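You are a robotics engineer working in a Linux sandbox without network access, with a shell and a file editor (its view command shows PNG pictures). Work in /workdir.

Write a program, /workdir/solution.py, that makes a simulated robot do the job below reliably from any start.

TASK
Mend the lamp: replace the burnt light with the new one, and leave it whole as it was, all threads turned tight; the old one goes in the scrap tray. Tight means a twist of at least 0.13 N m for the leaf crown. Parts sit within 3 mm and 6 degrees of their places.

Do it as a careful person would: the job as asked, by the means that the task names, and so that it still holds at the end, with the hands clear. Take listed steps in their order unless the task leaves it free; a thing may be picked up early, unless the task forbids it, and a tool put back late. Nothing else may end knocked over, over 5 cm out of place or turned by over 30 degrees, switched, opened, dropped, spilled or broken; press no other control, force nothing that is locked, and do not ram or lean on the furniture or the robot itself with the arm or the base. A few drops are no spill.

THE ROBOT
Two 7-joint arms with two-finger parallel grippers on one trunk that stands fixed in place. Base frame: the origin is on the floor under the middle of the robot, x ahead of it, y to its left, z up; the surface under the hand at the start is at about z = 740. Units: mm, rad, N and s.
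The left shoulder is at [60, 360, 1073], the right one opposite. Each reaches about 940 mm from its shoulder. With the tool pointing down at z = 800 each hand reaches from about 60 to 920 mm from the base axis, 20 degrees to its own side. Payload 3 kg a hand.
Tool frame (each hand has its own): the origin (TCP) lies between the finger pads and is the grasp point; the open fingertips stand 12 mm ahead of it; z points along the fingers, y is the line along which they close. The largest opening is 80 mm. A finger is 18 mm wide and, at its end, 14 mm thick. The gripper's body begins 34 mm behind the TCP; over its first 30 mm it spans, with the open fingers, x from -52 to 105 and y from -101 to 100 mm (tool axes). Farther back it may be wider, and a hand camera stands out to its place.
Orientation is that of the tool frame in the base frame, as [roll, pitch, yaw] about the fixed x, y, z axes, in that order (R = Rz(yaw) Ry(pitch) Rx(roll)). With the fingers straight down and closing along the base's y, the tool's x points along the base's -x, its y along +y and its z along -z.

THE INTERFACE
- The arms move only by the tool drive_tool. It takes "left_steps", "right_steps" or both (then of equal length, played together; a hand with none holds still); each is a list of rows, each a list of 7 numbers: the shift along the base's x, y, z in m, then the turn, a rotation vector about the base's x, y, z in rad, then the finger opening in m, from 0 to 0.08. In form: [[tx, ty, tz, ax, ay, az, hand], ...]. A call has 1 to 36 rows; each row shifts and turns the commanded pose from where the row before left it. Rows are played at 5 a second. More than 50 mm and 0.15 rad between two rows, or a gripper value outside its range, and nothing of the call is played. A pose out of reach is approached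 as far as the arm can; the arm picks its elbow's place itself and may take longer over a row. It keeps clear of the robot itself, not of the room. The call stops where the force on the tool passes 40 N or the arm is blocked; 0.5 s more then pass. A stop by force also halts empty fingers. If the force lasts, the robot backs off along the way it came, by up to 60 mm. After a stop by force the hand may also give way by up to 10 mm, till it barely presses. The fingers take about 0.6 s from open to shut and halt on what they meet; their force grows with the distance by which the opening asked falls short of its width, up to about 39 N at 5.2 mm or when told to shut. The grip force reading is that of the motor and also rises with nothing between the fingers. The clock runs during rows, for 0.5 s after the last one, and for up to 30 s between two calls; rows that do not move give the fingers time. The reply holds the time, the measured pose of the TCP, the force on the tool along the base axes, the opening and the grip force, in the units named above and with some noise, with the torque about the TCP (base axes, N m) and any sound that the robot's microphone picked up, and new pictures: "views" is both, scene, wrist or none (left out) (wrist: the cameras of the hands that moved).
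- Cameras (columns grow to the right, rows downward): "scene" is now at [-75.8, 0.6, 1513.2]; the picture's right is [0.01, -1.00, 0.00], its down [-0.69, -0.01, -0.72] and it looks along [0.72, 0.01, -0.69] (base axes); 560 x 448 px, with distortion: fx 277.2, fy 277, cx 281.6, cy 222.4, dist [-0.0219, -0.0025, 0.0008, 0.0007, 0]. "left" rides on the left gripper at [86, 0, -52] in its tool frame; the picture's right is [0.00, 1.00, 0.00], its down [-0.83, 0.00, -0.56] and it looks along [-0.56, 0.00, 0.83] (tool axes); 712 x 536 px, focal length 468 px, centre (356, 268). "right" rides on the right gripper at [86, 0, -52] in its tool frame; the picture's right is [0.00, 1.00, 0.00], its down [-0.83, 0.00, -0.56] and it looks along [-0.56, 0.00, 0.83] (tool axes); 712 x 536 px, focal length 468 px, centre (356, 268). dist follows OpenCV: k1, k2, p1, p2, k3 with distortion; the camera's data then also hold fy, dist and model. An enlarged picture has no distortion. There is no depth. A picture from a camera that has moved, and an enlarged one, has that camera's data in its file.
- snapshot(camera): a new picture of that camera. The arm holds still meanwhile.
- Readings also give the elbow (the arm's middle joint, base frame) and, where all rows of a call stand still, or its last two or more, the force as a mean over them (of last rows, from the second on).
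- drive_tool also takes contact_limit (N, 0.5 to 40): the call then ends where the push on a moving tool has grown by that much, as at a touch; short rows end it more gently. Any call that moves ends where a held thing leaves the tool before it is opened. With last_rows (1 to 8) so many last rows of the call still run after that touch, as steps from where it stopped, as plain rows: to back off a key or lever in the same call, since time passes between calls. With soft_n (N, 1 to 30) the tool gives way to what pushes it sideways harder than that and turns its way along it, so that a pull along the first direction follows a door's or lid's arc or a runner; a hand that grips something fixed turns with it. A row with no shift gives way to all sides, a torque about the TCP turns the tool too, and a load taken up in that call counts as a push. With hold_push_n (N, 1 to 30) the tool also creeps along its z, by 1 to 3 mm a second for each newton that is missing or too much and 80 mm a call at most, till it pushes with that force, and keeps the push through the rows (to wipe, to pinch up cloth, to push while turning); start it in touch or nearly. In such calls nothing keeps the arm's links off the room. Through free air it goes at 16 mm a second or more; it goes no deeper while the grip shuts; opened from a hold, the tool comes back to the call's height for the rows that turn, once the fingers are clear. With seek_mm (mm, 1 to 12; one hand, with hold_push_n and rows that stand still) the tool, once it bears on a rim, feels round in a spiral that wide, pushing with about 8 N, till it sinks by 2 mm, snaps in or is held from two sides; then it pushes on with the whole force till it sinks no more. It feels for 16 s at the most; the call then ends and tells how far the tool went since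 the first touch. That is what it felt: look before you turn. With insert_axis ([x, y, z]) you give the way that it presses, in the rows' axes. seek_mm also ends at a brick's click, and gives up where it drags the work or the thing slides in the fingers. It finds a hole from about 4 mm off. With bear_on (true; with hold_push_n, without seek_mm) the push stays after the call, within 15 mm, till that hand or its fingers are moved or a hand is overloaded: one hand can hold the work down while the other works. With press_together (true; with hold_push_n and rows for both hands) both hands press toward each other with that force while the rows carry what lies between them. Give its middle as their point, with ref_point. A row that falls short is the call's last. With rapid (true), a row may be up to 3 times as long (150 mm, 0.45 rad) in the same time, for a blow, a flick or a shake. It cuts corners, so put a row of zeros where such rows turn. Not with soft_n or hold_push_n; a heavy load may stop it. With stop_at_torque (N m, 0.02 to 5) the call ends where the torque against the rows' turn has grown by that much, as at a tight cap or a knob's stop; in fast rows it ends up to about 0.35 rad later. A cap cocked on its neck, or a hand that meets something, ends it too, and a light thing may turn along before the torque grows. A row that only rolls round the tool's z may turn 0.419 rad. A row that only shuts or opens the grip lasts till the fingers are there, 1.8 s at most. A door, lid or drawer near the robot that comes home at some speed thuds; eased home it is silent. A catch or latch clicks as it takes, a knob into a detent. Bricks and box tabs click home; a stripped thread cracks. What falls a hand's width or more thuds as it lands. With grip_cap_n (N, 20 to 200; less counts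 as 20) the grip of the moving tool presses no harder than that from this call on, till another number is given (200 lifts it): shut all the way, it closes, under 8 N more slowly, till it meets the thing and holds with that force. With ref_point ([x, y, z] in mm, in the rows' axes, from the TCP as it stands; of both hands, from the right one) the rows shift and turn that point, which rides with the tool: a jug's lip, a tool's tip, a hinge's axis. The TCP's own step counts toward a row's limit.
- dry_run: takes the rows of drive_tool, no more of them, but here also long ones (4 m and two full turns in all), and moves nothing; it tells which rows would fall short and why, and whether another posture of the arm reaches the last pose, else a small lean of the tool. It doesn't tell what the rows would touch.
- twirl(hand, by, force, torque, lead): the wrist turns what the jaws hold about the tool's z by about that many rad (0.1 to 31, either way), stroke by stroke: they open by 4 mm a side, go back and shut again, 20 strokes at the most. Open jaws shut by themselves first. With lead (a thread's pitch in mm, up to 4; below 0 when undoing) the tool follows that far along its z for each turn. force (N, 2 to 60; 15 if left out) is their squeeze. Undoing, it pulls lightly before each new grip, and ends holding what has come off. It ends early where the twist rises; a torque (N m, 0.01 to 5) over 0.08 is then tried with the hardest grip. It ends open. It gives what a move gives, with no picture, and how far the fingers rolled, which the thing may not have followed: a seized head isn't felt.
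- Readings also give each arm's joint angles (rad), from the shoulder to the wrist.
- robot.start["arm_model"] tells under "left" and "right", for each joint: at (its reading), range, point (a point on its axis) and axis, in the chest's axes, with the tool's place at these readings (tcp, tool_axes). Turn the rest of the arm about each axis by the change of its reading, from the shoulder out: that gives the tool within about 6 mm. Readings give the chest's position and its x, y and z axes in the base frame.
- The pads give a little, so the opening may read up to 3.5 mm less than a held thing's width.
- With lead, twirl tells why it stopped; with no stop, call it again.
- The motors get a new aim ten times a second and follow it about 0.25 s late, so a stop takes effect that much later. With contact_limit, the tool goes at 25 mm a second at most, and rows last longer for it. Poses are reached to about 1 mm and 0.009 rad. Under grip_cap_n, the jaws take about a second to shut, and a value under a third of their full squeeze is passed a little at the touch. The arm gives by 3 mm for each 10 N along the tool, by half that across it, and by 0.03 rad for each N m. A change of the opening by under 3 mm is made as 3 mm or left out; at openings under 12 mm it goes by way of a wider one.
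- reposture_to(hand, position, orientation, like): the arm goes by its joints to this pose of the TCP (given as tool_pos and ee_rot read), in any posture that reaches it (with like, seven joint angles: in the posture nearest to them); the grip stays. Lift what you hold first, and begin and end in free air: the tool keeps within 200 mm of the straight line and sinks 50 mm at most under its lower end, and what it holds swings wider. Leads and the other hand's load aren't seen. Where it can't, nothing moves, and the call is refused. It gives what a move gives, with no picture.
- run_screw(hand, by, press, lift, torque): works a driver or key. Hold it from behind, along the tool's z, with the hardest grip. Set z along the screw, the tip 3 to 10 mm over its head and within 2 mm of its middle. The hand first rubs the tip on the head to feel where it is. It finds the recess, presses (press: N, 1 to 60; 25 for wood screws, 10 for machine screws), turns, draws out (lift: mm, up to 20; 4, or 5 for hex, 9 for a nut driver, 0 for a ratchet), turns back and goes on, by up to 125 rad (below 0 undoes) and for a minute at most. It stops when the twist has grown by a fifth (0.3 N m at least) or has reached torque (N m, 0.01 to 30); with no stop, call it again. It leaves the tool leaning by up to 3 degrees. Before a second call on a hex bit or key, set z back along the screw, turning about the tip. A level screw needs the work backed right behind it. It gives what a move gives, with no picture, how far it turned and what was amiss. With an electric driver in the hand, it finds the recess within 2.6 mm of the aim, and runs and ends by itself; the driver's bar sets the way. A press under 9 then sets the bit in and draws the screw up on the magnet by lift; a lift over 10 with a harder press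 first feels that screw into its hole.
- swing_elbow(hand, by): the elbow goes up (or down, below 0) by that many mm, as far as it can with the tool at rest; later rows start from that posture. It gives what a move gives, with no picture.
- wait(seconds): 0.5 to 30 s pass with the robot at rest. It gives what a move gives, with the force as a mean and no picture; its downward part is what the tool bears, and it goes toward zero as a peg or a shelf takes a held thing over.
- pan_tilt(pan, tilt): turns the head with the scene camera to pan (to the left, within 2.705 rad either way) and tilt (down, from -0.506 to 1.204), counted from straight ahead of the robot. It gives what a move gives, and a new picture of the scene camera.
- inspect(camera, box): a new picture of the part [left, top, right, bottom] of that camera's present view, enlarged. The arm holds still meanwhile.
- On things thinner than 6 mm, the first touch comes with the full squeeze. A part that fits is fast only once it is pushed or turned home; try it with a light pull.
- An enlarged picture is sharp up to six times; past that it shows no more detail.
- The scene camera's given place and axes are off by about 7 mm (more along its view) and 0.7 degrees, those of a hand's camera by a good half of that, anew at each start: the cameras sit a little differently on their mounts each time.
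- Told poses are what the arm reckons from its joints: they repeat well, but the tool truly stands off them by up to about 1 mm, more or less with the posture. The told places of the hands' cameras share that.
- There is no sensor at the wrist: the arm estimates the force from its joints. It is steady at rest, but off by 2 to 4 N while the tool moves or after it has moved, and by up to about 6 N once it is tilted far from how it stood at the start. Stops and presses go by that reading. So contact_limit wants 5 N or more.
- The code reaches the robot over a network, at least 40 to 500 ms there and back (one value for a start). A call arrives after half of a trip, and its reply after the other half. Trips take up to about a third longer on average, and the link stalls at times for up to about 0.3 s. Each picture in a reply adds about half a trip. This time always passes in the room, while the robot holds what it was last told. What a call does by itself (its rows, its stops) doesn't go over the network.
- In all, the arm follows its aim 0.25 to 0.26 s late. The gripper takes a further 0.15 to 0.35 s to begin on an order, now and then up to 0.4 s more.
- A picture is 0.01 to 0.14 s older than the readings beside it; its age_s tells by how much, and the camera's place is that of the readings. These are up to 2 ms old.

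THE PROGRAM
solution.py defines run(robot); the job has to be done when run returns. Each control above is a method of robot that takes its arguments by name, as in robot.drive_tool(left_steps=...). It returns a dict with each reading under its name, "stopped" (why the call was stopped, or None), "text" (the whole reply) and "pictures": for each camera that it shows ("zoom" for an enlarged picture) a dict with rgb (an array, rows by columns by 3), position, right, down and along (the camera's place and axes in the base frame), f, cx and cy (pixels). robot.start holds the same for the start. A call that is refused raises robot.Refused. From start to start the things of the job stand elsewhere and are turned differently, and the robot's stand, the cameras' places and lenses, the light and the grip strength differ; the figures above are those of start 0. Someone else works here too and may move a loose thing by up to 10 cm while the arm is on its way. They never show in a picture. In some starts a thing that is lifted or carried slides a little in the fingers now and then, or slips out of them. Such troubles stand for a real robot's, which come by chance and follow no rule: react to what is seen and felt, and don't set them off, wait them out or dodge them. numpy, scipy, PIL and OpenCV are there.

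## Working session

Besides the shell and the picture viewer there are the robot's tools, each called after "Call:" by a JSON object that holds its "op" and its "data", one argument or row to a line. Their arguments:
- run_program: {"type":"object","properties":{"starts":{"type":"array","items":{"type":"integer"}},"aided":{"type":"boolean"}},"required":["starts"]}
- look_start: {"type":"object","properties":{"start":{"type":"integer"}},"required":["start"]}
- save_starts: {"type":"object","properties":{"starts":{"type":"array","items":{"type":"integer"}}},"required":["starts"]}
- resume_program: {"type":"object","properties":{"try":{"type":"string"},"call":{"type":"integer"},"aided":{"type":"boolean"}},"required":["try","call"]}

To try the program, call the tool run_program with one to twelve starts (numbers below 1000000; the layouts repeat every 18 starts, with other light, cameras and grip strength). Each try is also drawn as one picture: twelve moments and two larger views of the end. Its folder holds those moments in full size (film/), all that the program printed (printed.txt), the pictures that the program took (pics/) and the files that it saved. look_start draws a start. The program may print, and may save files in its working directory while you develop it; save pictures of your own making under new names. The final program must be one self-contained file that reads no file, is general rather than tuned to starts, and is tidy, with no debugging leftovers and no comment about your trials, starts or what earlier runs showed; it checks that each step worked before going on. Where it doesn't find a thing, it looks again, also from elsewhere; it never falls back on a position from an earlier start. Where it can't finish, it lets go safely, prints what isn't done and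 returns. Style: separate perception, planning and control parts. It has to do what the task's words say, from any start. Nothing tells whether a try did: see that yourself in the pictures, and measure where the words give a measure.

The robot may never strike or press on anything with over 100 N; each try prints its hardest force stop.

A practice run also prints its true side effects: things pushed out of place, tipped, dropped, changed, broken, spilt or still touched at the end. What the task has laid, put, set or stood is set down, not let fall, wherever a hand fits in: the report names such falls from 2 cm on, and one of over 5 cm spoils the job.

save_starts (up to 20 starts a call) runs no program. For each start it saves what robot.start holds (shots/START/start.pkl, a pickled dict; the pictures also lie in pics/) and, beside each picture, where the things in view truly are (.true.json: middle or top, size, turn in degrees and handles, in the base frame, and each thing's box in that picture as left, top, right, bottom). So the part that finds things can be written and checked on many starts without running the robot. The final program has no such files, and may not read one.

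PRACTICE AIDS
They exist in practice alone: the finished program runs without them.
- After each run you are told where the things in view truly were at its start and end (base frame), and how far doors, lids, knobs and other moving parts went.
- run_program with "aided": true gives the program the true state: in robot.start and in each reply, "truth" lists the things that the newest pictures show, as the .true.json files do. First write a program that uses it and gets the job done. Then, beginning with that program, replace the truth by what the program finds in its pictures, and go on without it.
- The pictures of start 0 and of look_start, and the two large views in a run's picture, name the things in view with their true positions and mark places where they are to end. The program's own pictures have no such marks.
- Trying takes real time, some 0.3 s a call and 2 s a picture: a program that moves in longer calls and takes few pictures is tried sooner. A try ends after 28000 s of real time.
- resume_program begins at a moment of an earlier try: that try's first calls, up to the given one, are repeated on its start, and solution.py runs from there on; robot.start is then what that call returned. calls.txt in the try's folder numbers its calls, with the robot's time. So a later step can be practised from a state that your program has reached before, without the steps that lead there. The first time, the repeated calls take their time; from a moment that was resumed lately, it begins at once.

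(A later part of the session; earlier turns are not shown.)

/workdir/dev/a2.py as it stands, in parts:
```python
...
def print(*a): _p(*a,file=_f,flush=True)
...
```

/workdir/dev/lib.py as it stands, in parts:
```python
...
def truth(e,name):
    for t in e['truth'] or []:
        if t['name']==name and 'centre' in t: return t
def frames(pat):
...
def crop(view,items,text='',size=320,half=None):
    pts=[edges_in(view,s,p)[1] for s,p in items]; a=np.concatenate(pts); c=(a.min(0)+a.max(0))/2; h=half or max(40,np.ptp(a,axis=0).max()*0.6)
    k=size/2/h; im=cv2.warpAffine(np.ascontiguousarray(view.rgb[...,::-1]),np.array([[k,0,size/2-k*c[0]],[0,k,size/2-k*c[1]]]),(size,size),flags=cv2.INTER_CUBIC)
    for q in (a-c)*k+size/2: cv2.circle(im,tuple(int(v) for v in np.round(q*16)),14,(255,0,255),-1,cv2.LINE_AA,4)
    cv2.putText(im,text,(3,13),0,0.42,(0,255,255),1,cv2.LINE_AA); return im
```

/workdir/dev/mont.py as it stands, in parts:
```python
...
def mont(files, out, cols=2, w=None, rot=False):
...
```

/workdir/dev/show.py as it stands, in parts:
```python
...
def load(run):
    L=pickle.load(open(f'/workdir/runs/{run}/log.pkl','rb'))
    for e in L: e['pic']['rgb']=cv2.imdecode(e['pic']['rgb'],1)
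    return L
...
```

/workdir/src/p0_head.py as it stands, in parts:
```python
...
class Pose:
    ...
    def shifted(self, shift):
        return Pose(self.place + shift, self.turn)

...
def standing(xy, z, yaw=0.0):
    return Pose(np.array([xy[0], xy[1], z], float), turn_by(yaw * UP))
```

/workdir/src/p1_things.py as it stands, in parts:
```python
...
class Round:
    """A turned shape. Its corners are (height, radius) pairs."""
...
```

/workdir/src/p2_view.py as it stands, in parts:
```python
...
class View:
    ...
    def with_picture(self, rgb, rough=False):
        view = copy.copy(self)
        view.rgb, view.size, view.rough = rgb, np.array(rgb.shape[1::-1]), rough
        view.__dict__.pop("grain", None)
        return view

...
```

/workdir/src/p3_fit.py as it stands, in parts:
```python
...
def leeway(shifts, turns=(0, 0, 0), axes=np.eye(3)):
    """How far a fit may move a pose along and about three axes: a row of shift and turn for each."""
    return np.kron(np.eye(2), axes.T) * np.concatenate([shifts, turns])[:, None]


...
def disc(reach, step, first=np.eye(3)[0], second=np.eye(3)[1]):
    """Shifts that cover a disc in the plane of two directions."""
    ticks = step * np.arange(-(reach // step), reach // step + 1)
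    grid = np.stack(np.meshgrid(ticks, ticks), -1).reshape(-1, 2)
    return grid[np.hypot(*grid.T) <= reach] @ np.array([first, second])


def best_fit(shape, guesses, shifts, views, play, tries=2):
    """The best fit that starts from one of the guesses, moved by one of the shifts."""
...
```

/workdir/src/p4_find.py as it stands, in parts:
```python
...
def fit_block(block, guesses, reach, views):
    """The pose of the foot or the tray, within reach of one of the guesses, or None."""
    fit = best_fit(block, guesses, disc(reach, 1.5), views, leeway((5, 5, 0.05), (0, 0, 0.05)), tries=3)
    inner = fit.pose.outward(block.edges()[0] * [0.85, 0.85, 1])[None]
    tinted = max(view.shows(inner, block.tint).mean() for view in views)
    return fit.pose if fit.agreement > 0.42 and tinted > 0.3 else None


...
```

```bash
cd /workdir && cat dev/show.py dev/pick.py dev/mont.py; python - <<'E'
import sys; sys.path.insert(0,'dev')
from show import load
L=load('009_start8')
print([(i,e['tag']) for i,e in enumerate(L)])
E
```

```text
import sys,pickle,cv2,numpy as np
sys.path.insert(0,'/workdir/dev')
from mont import mont
def load(run):
    L=pickle.load(open(f'/workdir/runs/{run}/log.pkl','rb'))
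    for e in L: e['pic']['rgb']=cv2.imdecode(e['pic']['rgb'],1)
    return L
if __name__=='__main__':
    ims=[]
    for run in sys.argv[1].split(','):
        for i,e in enumerate(load(run)):
            if any(k in e['tag'] for k in sys.argv[2].split(',')):
                im=np.ascontiguousarray(e['pic']['rgb'][...,::-1]); cv2.putText(im,f"{run} {i} {e['tag']}",(5,22),0,0.7,(0,255,255),2); ims.append(im)
    mont(ims,'/workdir/pics/m.png',int(sys.argv[3]),int(sys.argv[4]))
import sys,cv2,numpy as np
sys.path.insert(0,'/workdir/dev')
from show import load; from mont import mont
ims=[];C={}
for a in sys.argv[3:]:
    run,ii=a.split(':')
    if run not in C: C[run]=load(run)
    for i in ii.split(','):
        e=C[run][int(i)]; im=np.ascontiguousarray(e['pic']['rgb'][...,::-1]); cv2.putText(im,f"{run} {i} {e['tag']}",(5,22),0,0.7,(0,255,255),2); ims.append(im)
mont(ims,'/workdir/pics/m.png',int(sys.argv[1]),int(sys.argv[2]))
import sys, cv2, numpy as np
def mont(files, out, cols=2, w=None, rot=False):
    ims=[cv2.imread(f) if isinstance(f,str) else f for f in files]
    if rot: ims=[im[::-1,::-1].copy() for im in ims]
    if w: ims=[cv2.resize(im,(w,int(im.shape[0]*w/im.shape[1])),interpolation=cv2.INTER_AREA) for im in ims]
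    H=max(i.shape[0] for i in ims); W=max(i.shape[1] for i in ims)
    rows=(len(ims)+cols-1)//cols
    g=np.zeros((rows*H,cols*W,3),np.uint8)
    for k,im in enumerate(ims):
        im=np.ascontiguousarray(im)
        if isinstance(files[k],str):
            p=files[k].split('/')
            cv2.putText(im,(p[-3][:3]+' ' if len(p)>2 else '')+p[-1][:-4],(3,14),cv2.FONT_HERSHEY_SIMPLEX,0.45,(0,255,255),1)
        g[(k//cols)*H:(k//cols)*H+im.shape[0],(k%cols)*W:(k%cols)*W+im.shape[1]]=im
    cv2.imwrite(out,g)
if __name__=='__main__':
    a=sys.argv[1:]
    out,cols,w,rot=a[0],int(a[1]),int(a[2]),int(a[3])
    mont(a[4:],out,cols,w or None,rot)
[(0, 'start'), (1, 'start'), (2, 'cal'), (3, 'cal'), (4, 'cal'), (5, 'cal'), (6, 'cal'), (7, 'hover leaf crown'), (8, 'open leaf crown'), (9, 'loose leaf crown'), (10, 'off leaf crown'), (11, 'lifted leaf crown'), (12, 'carried leaf crown'), (13, 'parked leaf crown'), (14, 'hover brass collar'), (15, 'open brass collar'), (16, 'shut brass collar'), (17, 'lifted brass collar'), (18, 'carried brass collar'), (19, 'parked brass collar'), (20, 'hover citrine shade'), (21, 'open citrine shade'), (22, 'shut citrine shade'), (23, 'lifted citrine shade'), (24, 'carried citrine shade'), (25, 'parked citrine shade'), (26, 'hover frosted diffuser'), (27, 'open frosted diffuser'), (28, 'shut frosted diffuser'), (29, 'lifted frosted diffuser'), (30, 'carried frosted diffuser'), (31, 'parked frosted diffuser'), (32, 'hover burnt light'), (33, 'open burnt light'), (34, 'holder'), (35, 'holder'), (36, 'shut burnt light'), (37, 'pulled burnt light'), (38, 'lifted burnt light'), (39, 'tray'), (40, 'carried burnt light'), (41, 'parked burnt light'), (42, 'hover new light'), (43, 'open new light'), (44, 'shut new light'), (45, 'lifted new light'), (46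, 'over new light'), (47, 'down new light'), (48, 'pushed new light'), (49, 'seated new light'), (50, 'hover frosted diffuser'), (51, 'hover frosted diffuser'), (52, 'open frosted diffuser'), (53, 'shut frosted diffuser'), (54, 'lifted frosted diffuser'), (55, 'over frosted diffuser'), (56, 'down frosted diffuser'), (57, 'seated frosted diffuser'), (58, 'hover citrine shade'), (59, 'hover citrine shade'), (60, 'open citrine shade'), (61, 'shut citrine shade'), (62, 'lifted citrine shade'), (63, 'over citrine shade'), (64, 'down citrine shade'), (65, 'seated citrine shade'), (66, 'hover brass collar'), (67, 'open brass collar'), (68, 'shut brass collar'), (69, 'lifted brass collar'), (70, 'over brass collar'), (71, 'down brass collar'), (72, 'seated brass collar'), (73, 'hover leaf crown'), (74, 'open leaf crown'), (75, 'shut leaf crown'), (76, 'lifted leaf crown'), (77, 'over leaf crown'), (78, 'down leaf crown'), (79, 'screwed leaf crown'), (80, 'tight leaf crown'), (81, 'end')]
```

```bash
cd /workdir && python dev/pick.py 4 470 009_start8:7,11,17,23,29,32,38,46,49,57,72,77
```

```text
(no output)
```

View /workdir/pics/m.png

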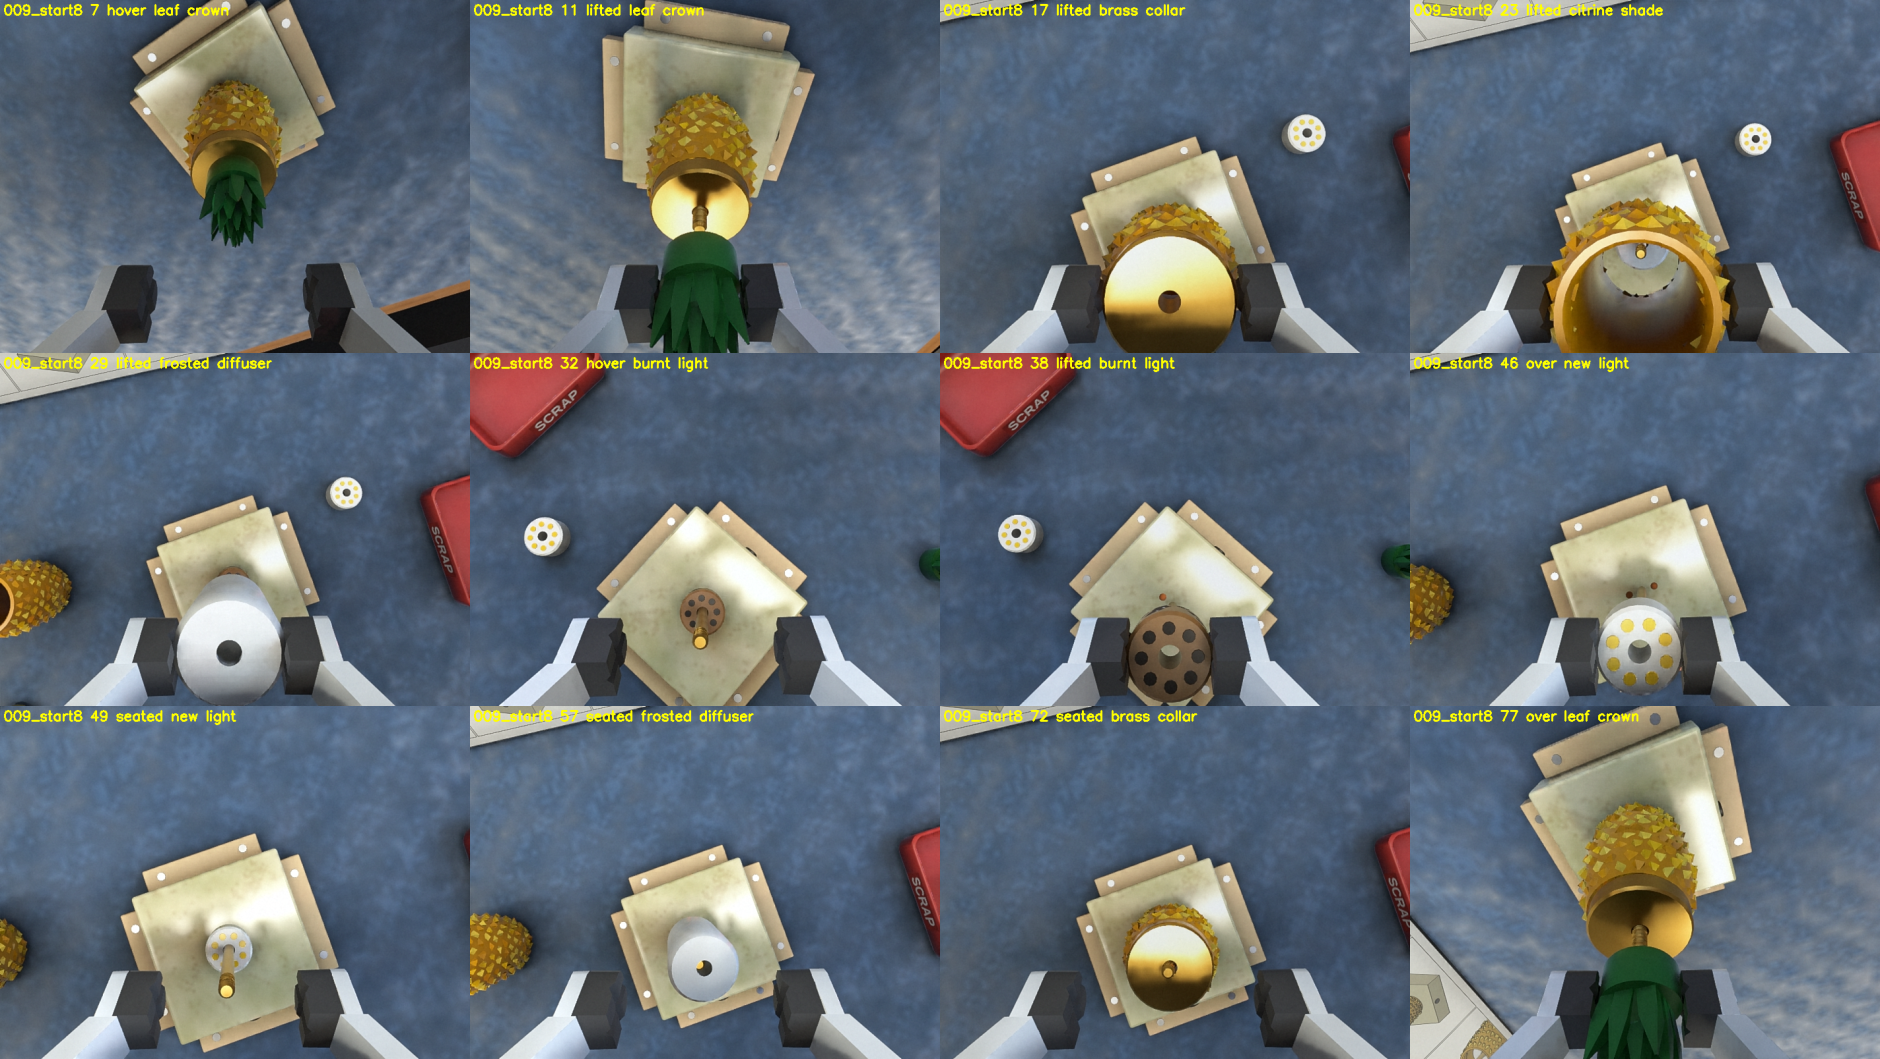

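```bash
cd /workdir && cat > dev/t_rod.py <<'E'
from lib import *
import collections
ims=[];S=collections.defaultdict(list)
for e in frames('009*'):
    t=truth(e,'marble lamp foot')
    if t is None or t['tilt']>1 or np.hypot(*(e['p'][:2]-t['centre'][:2]))>12: continue
    if not (e['tag'].startswith(('hover','seated','lifted','over'))): continue
    v=e['view']
    for p in (NEW_LIGHT,BURNT_LIGHT,DIFFUSER,SHADE,COLLAR,CROWN):
        u=truth(e,p.name)
        if u: v.known[p]=standing(u['centre'],u['foot_top_z'][0])
    true=standing(t['centre'],740,np.radians(t['yaw']))
    foot=fit_block(FOOT,[true.shifted(np.array([1.5,-1,0]))],5,[v.with_picture(v.rgb[:FINGERS_ROW])])
    vis=not e['tag'].startswith(('lifted','over')) and 'crown' not in e['tag'] or e['tag'] in('lifted leaf crown',)
    fit=best_fit(ROD,[standing(true.place+[1,-1,0],768)],disc(4,0.4),[v],leeway((3,3,0.05)))
    S[e['tag']].append([*((foot.place-true.place)[:2] if foot else [np.nan]*2),*((fit.pose.place-true.place)[:2] if vis else [np.nan]*2),fit.agreement])
    if vis and len(ims)<48 and e['run'][-1] in '8356': 
        im=crop(v,[(Round('t',ROD.outline,ROD.bore,ROD.rims,(0,0)),fit.pose)],f"{e['run'][9:]} {e['i']} {fit.agreement:.2f}",200,half=45); ims.append(im)
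for k,a in S.items():
    a=np.array(a); print(k,len(a),'foot miss',np.isnan(a[:,0]).sum(),'mean',np.nanmean(a,0),'sd',np.nanstd(a,0),'max',np.nanmax(abs(a),0)[:4],'minagree',a[:,4].min().round(2))
mont(ims,'pics/m.png',8)
E
python dev/t_rod.py 2>&1 | grep -v Warn
```

```text
  a=np.array(a); print(k,len(a),'foot miss',np.isnan(a[:,0]).sum(),'mean',np.nanmean(a,0),'sd',np.nanstd(a,0),'max',np.nanmax(abs(a),0)[:4],'minagree',a[:,4].min().round(2))
  var = nanvar(a, axis=axis, dtype=dtype, out=out, ddof=ddof,
  a=np.array(a); print(k,len(a),'foot miss',np.isnan(a[:,0]).sum(),'mean',np.nanmean(a,0),'sd',np.nanstd(a,0),'max',np.nanmax(abs(a),0)[:4],'minagree',a[:,4].min().round(2))
hover leaf crown 12 foot miss 0 mean [-0.52 -0.18   nan   nan  0.  ] sd [0.34 0.65  nan  nan 0.  ] max [0.93 1.08  nan  nan] minagree 0.0
lifted leaf crown 12 foot miss 0 mean [-0.17  0.17 -0.11  0.6   0.34] sd [0.46 1.08 0.6  1.18 0.08] max [0.94 1.91 1.02 2.28] minagree 0.22
hover brass collar 12 foot miss 0 mean [-0.35  0.21 -0.04  0.15  0.8 ] sd [0.41 0.58 0.47 0.67 0.02] max [1.12 1.37 0.81 1.4 ] minagree 0.76
lifted brass collar 12 foot miss 0 mean [-0.35  0.29   nan   nan  0.02] sd [0.5  0.65  nan  nan 0.06] max [1.23 1.51  nan  nan] minagree 0.0
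hover citrine shade 12 foot miss 0 mean [-0.34  0.03 -0.09 -0.04  0.8 ] sd [0.49 0.45 0.54 0.45 0.08] max [0.96 0.83 0.92 0.66] minagree 0.59
lifted citrine shade 12 foot miss 0 mean [-0.3   0.01   nan   nan  0.29] sd [0.47 0.42  nan  nan 0.36] max [1.  0.7 nan nan] minagree 0.0
hover frosted diffuser 11 foot miss 0 mean [-0.47  0.07 -0.27 -0.03  0.81] sd [0.44 0.56 0.54 0.52 0.04] max [1.   0.95 1.06 0.89] minagree 0.74
lifted frosted diffuser 11 foot miss 0 mean [-0.34  0.08   nan   nan  0.  ] sd [0.66 0.48  nan  nan 0.  ] max [1.44 0.8   nan  nan] minagree 0.0
over frosted diffuser 10 foot miss 0 mean [-0.46  0.24   nan   nan  0.06] sd [0.42 0.57  nan  nan 0.18] max [1.26 1.15  nan  nan] minagree 0.0
seated frosted diffuser 10 foot miss 0 mean [-0.49  0.29 -0.48 -0.17  0.75] sd [0.49 0.67 0.78 1.01 0.14] max [1.7  1.28 2.11 2.57] minagree 0.34
over citrine shade 10 foot miss 0 mean [-0.44  0.28   nan   nan  0.15] sd [0.5  0.67  nan  nan 0.17] max [1.22 1.21  nan  nan] minagree 0.0
seated citrine shade 10 foot miss 0 mean [-0.53  0.28 -0.18  0.2   0.8 ] sd [0.45 0.7  0.52 0.72 0.06] max [1.33 1.5  0.91 1.48] minagree 0.67
over brass collar 10 foot miss 0 mean [-0.31  0.32   nan   nan  0.  ] sd [0.54 0.71  nan  nan 0.  ] max [1.22 1.37  nan  nan] minagree 0.0
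seated brass collar 10 foot miss 0 mean [-0.52  0.11 -0.14  0.18  0.78] sd [0.43 0.64 0.46 0.67 0.04] max [1.45 1.24 0.94 1.17] minagree 0.68
over leaf crown 9 foot miss 0 mean [ 0.35 -0.95   nan   nan  0.1 ] sd [0.88 1.6   nan  nan 0.08] max [1.75 3.18  nan  nan] minagree -0.01
over new light 4 foot miss 0 mean [0.17 0.51  nan  nan 0.03] sd [0.48 0.32  nan  nan 0.05] max [0.63 0.87  nan  nan] minagree -0.01
seated new light 4 foot miss 0 mean [-0.09  0.8   0.12  0.81  0.79] sd [0.47 0.56 0.31 0.63 0.05] max [0.56 1.47 0.48 1.74] minagree 0.74
hover new light 1 foot miss 0 mean [ 0.36 -0.22  0.17 -0.2   0.7 ] sd [0. 0. 0. 0. 0.] max [0.36 0.22 0.17 0.2 ] minagree 0.7
lifted new light 1 foot miss 0 mean [ 1.02 -0.14   nan   nan  0.58] sd [ 0.  0. nan nan  0.] max [1.02 0.14  nan  nan] minagree 0.58
hover burnt light 2 foot miss 0 mean [1.02 0.2  0.6  0.12 0.71] sd [0.79 0.38 0.16 0.21 0.01] max [1.81 0.58 0.75 0.33] minagree 0.71
lifted burnt light 2 foot miss 0 mean [-0.16  0.04   nan   nan  0.14] sd [0.46 0.6   nan  nan 0.14] max [0.62 0.64  nan  nan] minagree 0.0
```

View /workdir/pics/m.png

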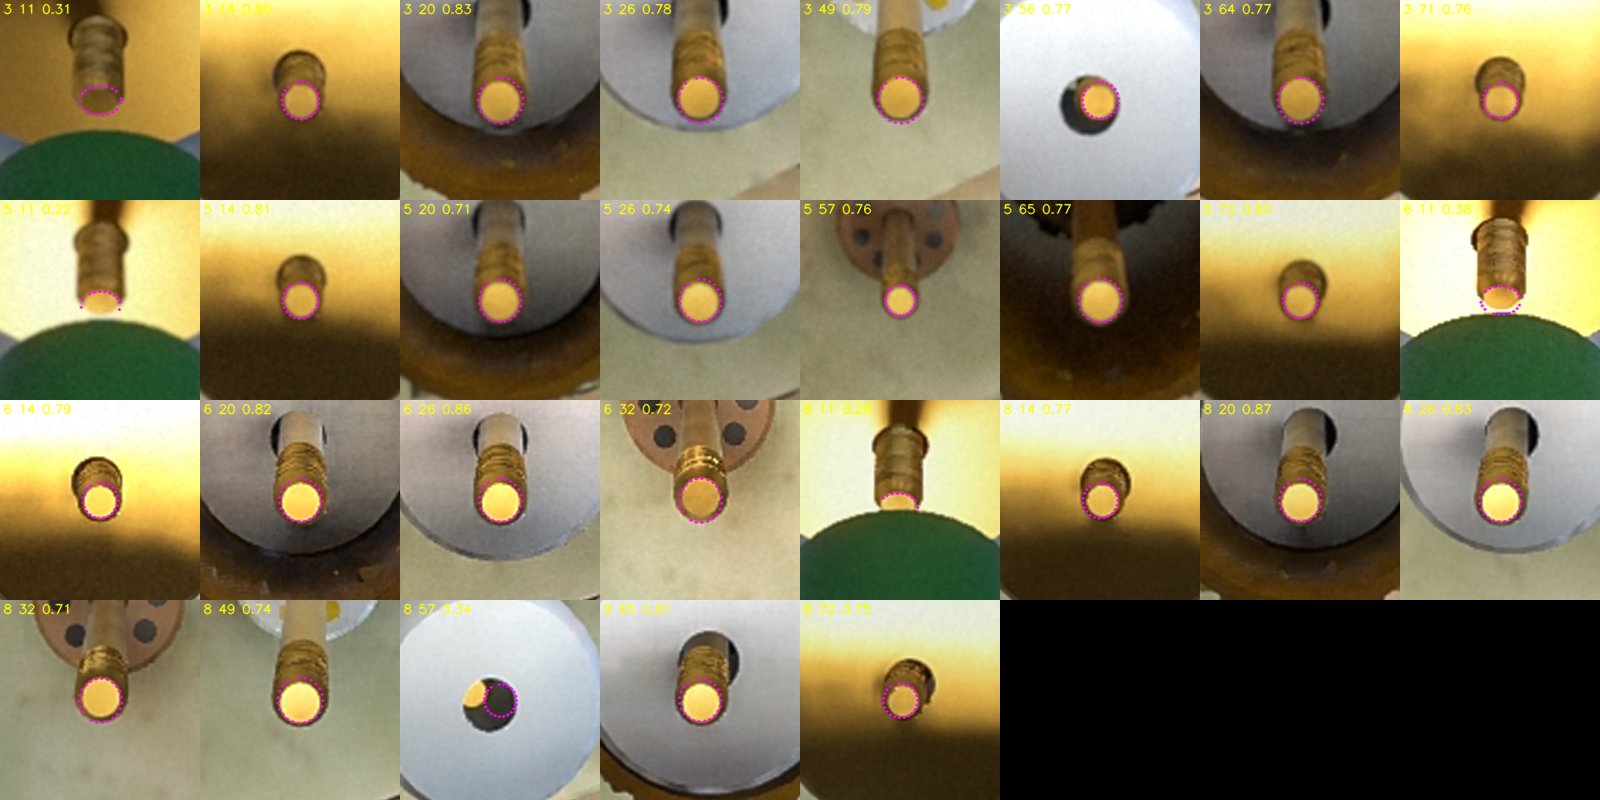

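```bash
cd /workdir && python - <<'E'
import sys,glob,pickle,numpy as np
for f in sorted(glob.glob('runs/00[89]*/log.pkl')):
    L=pickle.load(open(f,'rb')); last={}
    for i,e in enumerate(L):
        for t in e['truth'] or []:
            if 'centre' not in t: continue
            n=t['name']; c=np.array(t['centre'])
            if n in last:
                c0,z0,j=last[n]
                if np.hypot(*(c-c0)[:2])>6 and z0<746 and t['foot_top_z'][0]<746 and t['tilt']<5:
                    print(f[5:17],n,np.round(c-c0),'between',j,L[j]['tag'],'and',i,e['tag'],'hand dist',round(np.linalg.norm(e['p']-c0)))
            last[n]=(c,t['foot_top_z'][0],i)
E
```

```text
008_start0/l new light [ 13. -26.   0.] between 60 down citrine shade and 61 seated citrine shade hand dist 136
008_start0/l new light [13. 15.  0.] between 67 down brass collar and 68 seated brass collar hand dist 155
008_start11/ new light [-15. -31.   0.] between 60 down citrine shade and 61 seated citrine shade hand dist 161
008_start6/l lamp box [  0. 110.   0.] between 30 carried frosted diffuser and 30 carried frosted diffuser hand dist 388
008_start6/l lamp box [   0. -110.    0.] between 30 carried frosted diffuser and 31 parked frosted diffuser hand dist 432
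008_start6/l lamp box [  0. 110.   0.] between 31 parked frosted diffuser and 31 parked frosted diffuser hand dist 386
008_start6/l lamp box [   0. -110.    0.] between 31 parked frosted diffuser and 46 hover frosted diffuser hand dist 432
008_start6/l lamp box [  0. 110.   0.] between 46 hover frosted diffuser and 46 hover frosted diffuser hand dist 386
008_start6/l lamp box [   0. -110.    0.] between 46 hover frosted diffuser and 47 open frosted diffuser hand dist 435
008_start6/l lamp box [  0. 110.   0.] between 47 open frosted diffuser and 47 open frosted diffuser hand dist 389
008_start6/l lamp box [   0. -110.    0.] between 47 open frosted diffuser and 48 shut frosted diffuser hand dist 435
008_start6/l lamp box [  0. 110.   0.] between 48 shut frosted diffuser and 48 shut frosted diffuser hand dist 389
008_start6/l lamp box [   0. -110.    0.] between 48 shut frosted diffuser and 49 lifted frosted diffuser hand dist 432
008_start6/l lamp box [  0. 110.   0.] between 49 lifted frosted diffuser and 49 lifted frosted diffuser hand dist 386
009_start1/l lamp box [  0. 110.   0.] between 30 carried frosted diffuser and 30 carried frosted diffuser hand dist 334
009_start1/l lamp box [   0. -110.    0.] between 30 carried frosted diffuser and 31 parked frosted diffuser hand dist 387
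009_start1/l lamp box [  0. 110.   0.] between 31 parked frosted diffuser and 31 parked frosted diffuser hand dist 330
009_start1/l lamp box [   0. -110.    0.] between 31 parked frosted diffuser and 50 hover frosted diffuser hand dist 388
009_start1/l lamp box [  0. 110.   0.] between 50 hover frosted diffuser and 50 hover frosted diffuser hand dist 331
009_start1/l lamp box [   0. -110.    0.] between 50 hover frosted diffuser and 51 open frosted diffuser hand dist 391
009_start1/l lamp box [  0. 110.   0.] between 51 open frosted diffuser and 51 open frosted diffuser hand dist 334
009_start1/l lamp box [   0. -110.    0.] between 51 open frosted diffuser and 52 shut frosted diffuser hand dist 391
009_start1/l lamp box [  0. 110.   0.] between 52 shut frosted diffuser and 52 shut frosted diffuser hand dist 334
009_start1/l lamp box [   0. -110.    0.] between 52 shut frosted diffuser and 53 lifted frosted diffuser hand dist 387
009_start1/l lamp box [  0. 110.   0.] between 53 lifted frosted diffuser and 53 lifted frosted diffuser hand dist 330
009_start1/l lamp box [   0. -110.    0.] between 53 lifted frosted diffuser and 57 hover citrine shade hand dist 511
009_start3/l lamp box [  0. 110.   0.] between 30 carried frosted diffuser and 30 carried frosted diffuser hand dist 356
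009_start3/l lamp box [   0. -110.    0.] between 30 carried frosted diffuser and 31 parked frosted diffuser hand dist 405
009_start3/l lamp box [  0. 110.   0.] between 31 parked frosted diffuser and 31 parked frosted diffuser hand dist 354
009_start3/l lamp box [   0. -110.    0.] between 31 parked frosted diffuser and 32 hover burnt light hand dist 507
009_start3/l lamp box [  0. 110.   0.] between 50 hover frosted diffuser and 50 hover frosted diffuser hand dist 353
009_start3/l lamp box [   0. -110.    0.] between 50 hover frosted diffuser and 51 open frosted diffuser hand dist 409
009_start3/l lamp box [  0. 110.   0.] between 51 open frosted diffuser and 51 open frosted diffuser hand dist 358
009_start3/l lamp box [   0. -110.    0.] between 51 open frosted diffuser and 52 shut frosted diffuser hand dist 409
009_start3/l lamp box [  0. 110.   0.] between 52 shut frosted diffuser and 52 shut frosted diffuser hand dist 359
009_start3/l lamp box [   0. -110.    0.] between 52 shut frosted diffuser and 53 lifted frosted diffuser hand dist 406
009_start3/l lamp box [  0. 110.   0.] between 53 lifted frosted diffuser and 53 lifted frosted diffuser hand dist 355
009_start3/l lamp box [   0. -110.    0.] between 53 lifted frosted diffuser and 57 hover citrine shade hand dist 515
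009_start6/l lamp box [  0. 110.   0.] between 30 carried frosted diffuser and 30 carried frosted diffuser hand dist 388
009_start6/l lamp box [   0. -110.    0.] between 30 carried frosted diffuser and 31 parked frosted diffuser hand dist 432
009_start6/l lamp box [  0. 110.   0.] between 31 parked frosted diffuser and 31 parked frosted diffuser hand dist 386
009_start7/l new light [-6.  4.  0.] between 72 open leaf crown and 73 shut leaf crown hand dist 39
009_start8/l lamp box [  0. 110.   0.] between 30 carried frosted diffuser and 30 carried frosted diffuser hand dist 387
009_start8/l lamp box [   0. -110.    0.] between 30 carried frosted diffuser and 31 parked frosted diffuser hand dist 431
009_start8/l lamp box [  0. 110.   0.] between 31 parked frosted diffuser and 31 parked frosted diffuser hand dist 385
009_start8/l lamp box [   0. -110.    0.] between 31 parked frosted diffuser and 50 hover frosted diffuser hand dist 432
009_start8/l lamp box [  0. 110.   0.] between 50 hover frosted diffuser and 50 hover frosted diffuser hand dist 385
009_start8/l lamp box [   0. -110.    0.] between 50 hover frosted diffuser and 51 hover frosted diffuser hand dist 431
009_start8/l lamp box [  0. 110.   0.] between 51 hover frosted diffuser and 51 hover frosted diffuser hand dist 384
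009_start8/l lamp box [   0. -110.    0.] between 51 hover frosted diffuser and 52 open frosted diffuser hand dist 433
009_start8/l lamp box [  0. 110.   0.] between 52 open frosted diffuser and 52 open frosted diffuser hand dist 387
009_start8/l lamp box [   0. -110.    0.] between 52 open frosted diffuser and 53 shut frosted diffuser hand dist 433
009_start8/l lamp box [  0. 110.   0.] between 53 shut frosted diffuser and 53 shut frosted diffuser hand dist 387
009_start8/l lamp box [   0. -110.    0.] between 53 shut frosted diffuser and 54 lifted frosted diffuser hand dist 430
009_start8/l lamp box [  0. 110.   0.] between 54 lifted frosted diffuser and 54 lifted frosted diffuser hand dist 384
009_start8/l lamp box [   0. -110.    0.] between 54 lifted frosted diffuser and 62 lifted citrine shade hand dist 522
009_start9/l lamp box [  0. 110.   0.] between 30 carried frosted diffuser and 30 carried frosted diffuser hand dist 382
009_start9/l lamp box [   0. -110.    0.] between 30 carried frosted diffuser and 31 parked frosted diffuser hand dist 426
009_start9/l lamp box [  0. 110.   0.] between 31 parked frosted diffuser and 31 parked frosted diffuser hand dist 379
009_start9/l lamp box [   0. -110.    0.] between 31 parked frosted diffuser and 50 hover frosted diffuser hand dist 427
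009_start9/l lamp box [  0. 110.   0.] between 50 hover frosted diffuser and 50 hover frosted diffuser hand dist 380
009_start9/l lamp box [   0. -110.    0.] between 50 hover frosted diffuser and 51 open frosted diffuser hand dist 430
009_start9/l lamp box [  0. 110.   0.] between 51 open frosted diffuser and 51 open frosted diffuser hand dist 383
009_start9/l lamp box [   0. -110.    0.] between 51 open frosted diffuser and 52 shut frosted diffuser hand dist 429
009_start9/l lamp box [  0. 110.   0.] between 52 shut frosted diffuser and 52 shut frosted diffuser hand dist 383
009_start9/l lamp box [   0. -110.    0.] between 52 shut frosted diffuser and 53 lifted frosted diffuser hand dist 426
009_start9/l lamp box [  0. 110.   0.] between 53 lifted frosted diffuser and 53 lifted frosted diffuser hand dist 379
009_start9/l lamp box [   0. -110.    0.] between 53 lifted frosted diffuser and 57 hover citrine shade hand dist 521
009_start9/l brass collar [-25.  51.   0.] between 63 seated citrine shade and 64 hover brass collar hand dist 61
```

```bash
cd /workdir && python - <<'E'
import sys,glob,pickle,numpy as np,json
seen=set()
for f in sorted(glob.glob('runs/009*/log.pkl')):
    L=pickle.load(open(f,'rb')); out={}
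    for e in L:
        for t in e['truth'] or []:
            if 'centre' in t and t['name'] not in ('leaf crown','brass collar','citrine shade','frosted diffuser','burnt light','new light','scrap tray','marble lamp foot'):
                out[(t['name'],tuple(np.round(np.array(t['centre'])/20)))]=(t['name'][-12:],[int(c) for c in t['centre'][:2]],int(t['foot_top_z'][1]))
    print(f[5:17],list(out.values()))
E
```

```text
009_start0/l [('lamp leaflet', [944, 321], 1005)]
009_start1/l [('lamp leaflet', [962, -43], 1005), ('lamp box', [1045, 440], 965), ('lamp box', [1045, 550], 965)]
009_start10/ [('lamp leaflet', [1046, 108], 1005), ('lamp box', [1195, 590], 965)]
009_start11/ [('lamp leaflet', [1024, 22], 1005)]
009_start2/l [('lamp leaflet', [986, 106], 1005), ('lamp box', [1095, 650], 965)]
009_start3/l [('lamp leaflet', [1035, -39], 1005), ('lamp box', [1195, 440], 965), ('lamp box', [1195, 550], 965)]
009_start4/l [('lamp leaflet', [1052, 150], 1005), ('lamp box', [1195, 590], 965)]
009_start5/l [('lamp leaflet', [1023, 152], 1005)]
009_start6/l [('lamp leaflet', [904, 232], 1005), ('lamp box', [1045, 590], 965), ('lamp box', [1045, 700], 965)]
009_start7/l [('lamp leaflet', [943, 85], 1005)]
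009_start8/l [('lamp leaflet', [941, 173], 1005), ('lamp box', [1045, 590], 965), ('lamp box', [1045, 700], 965)]
009_start9/l [('lamp leaflet', [981, 231], 1005), ('lamp box', [1145, 540], 965), ('lamp box', [1145, 650], 965)]
```

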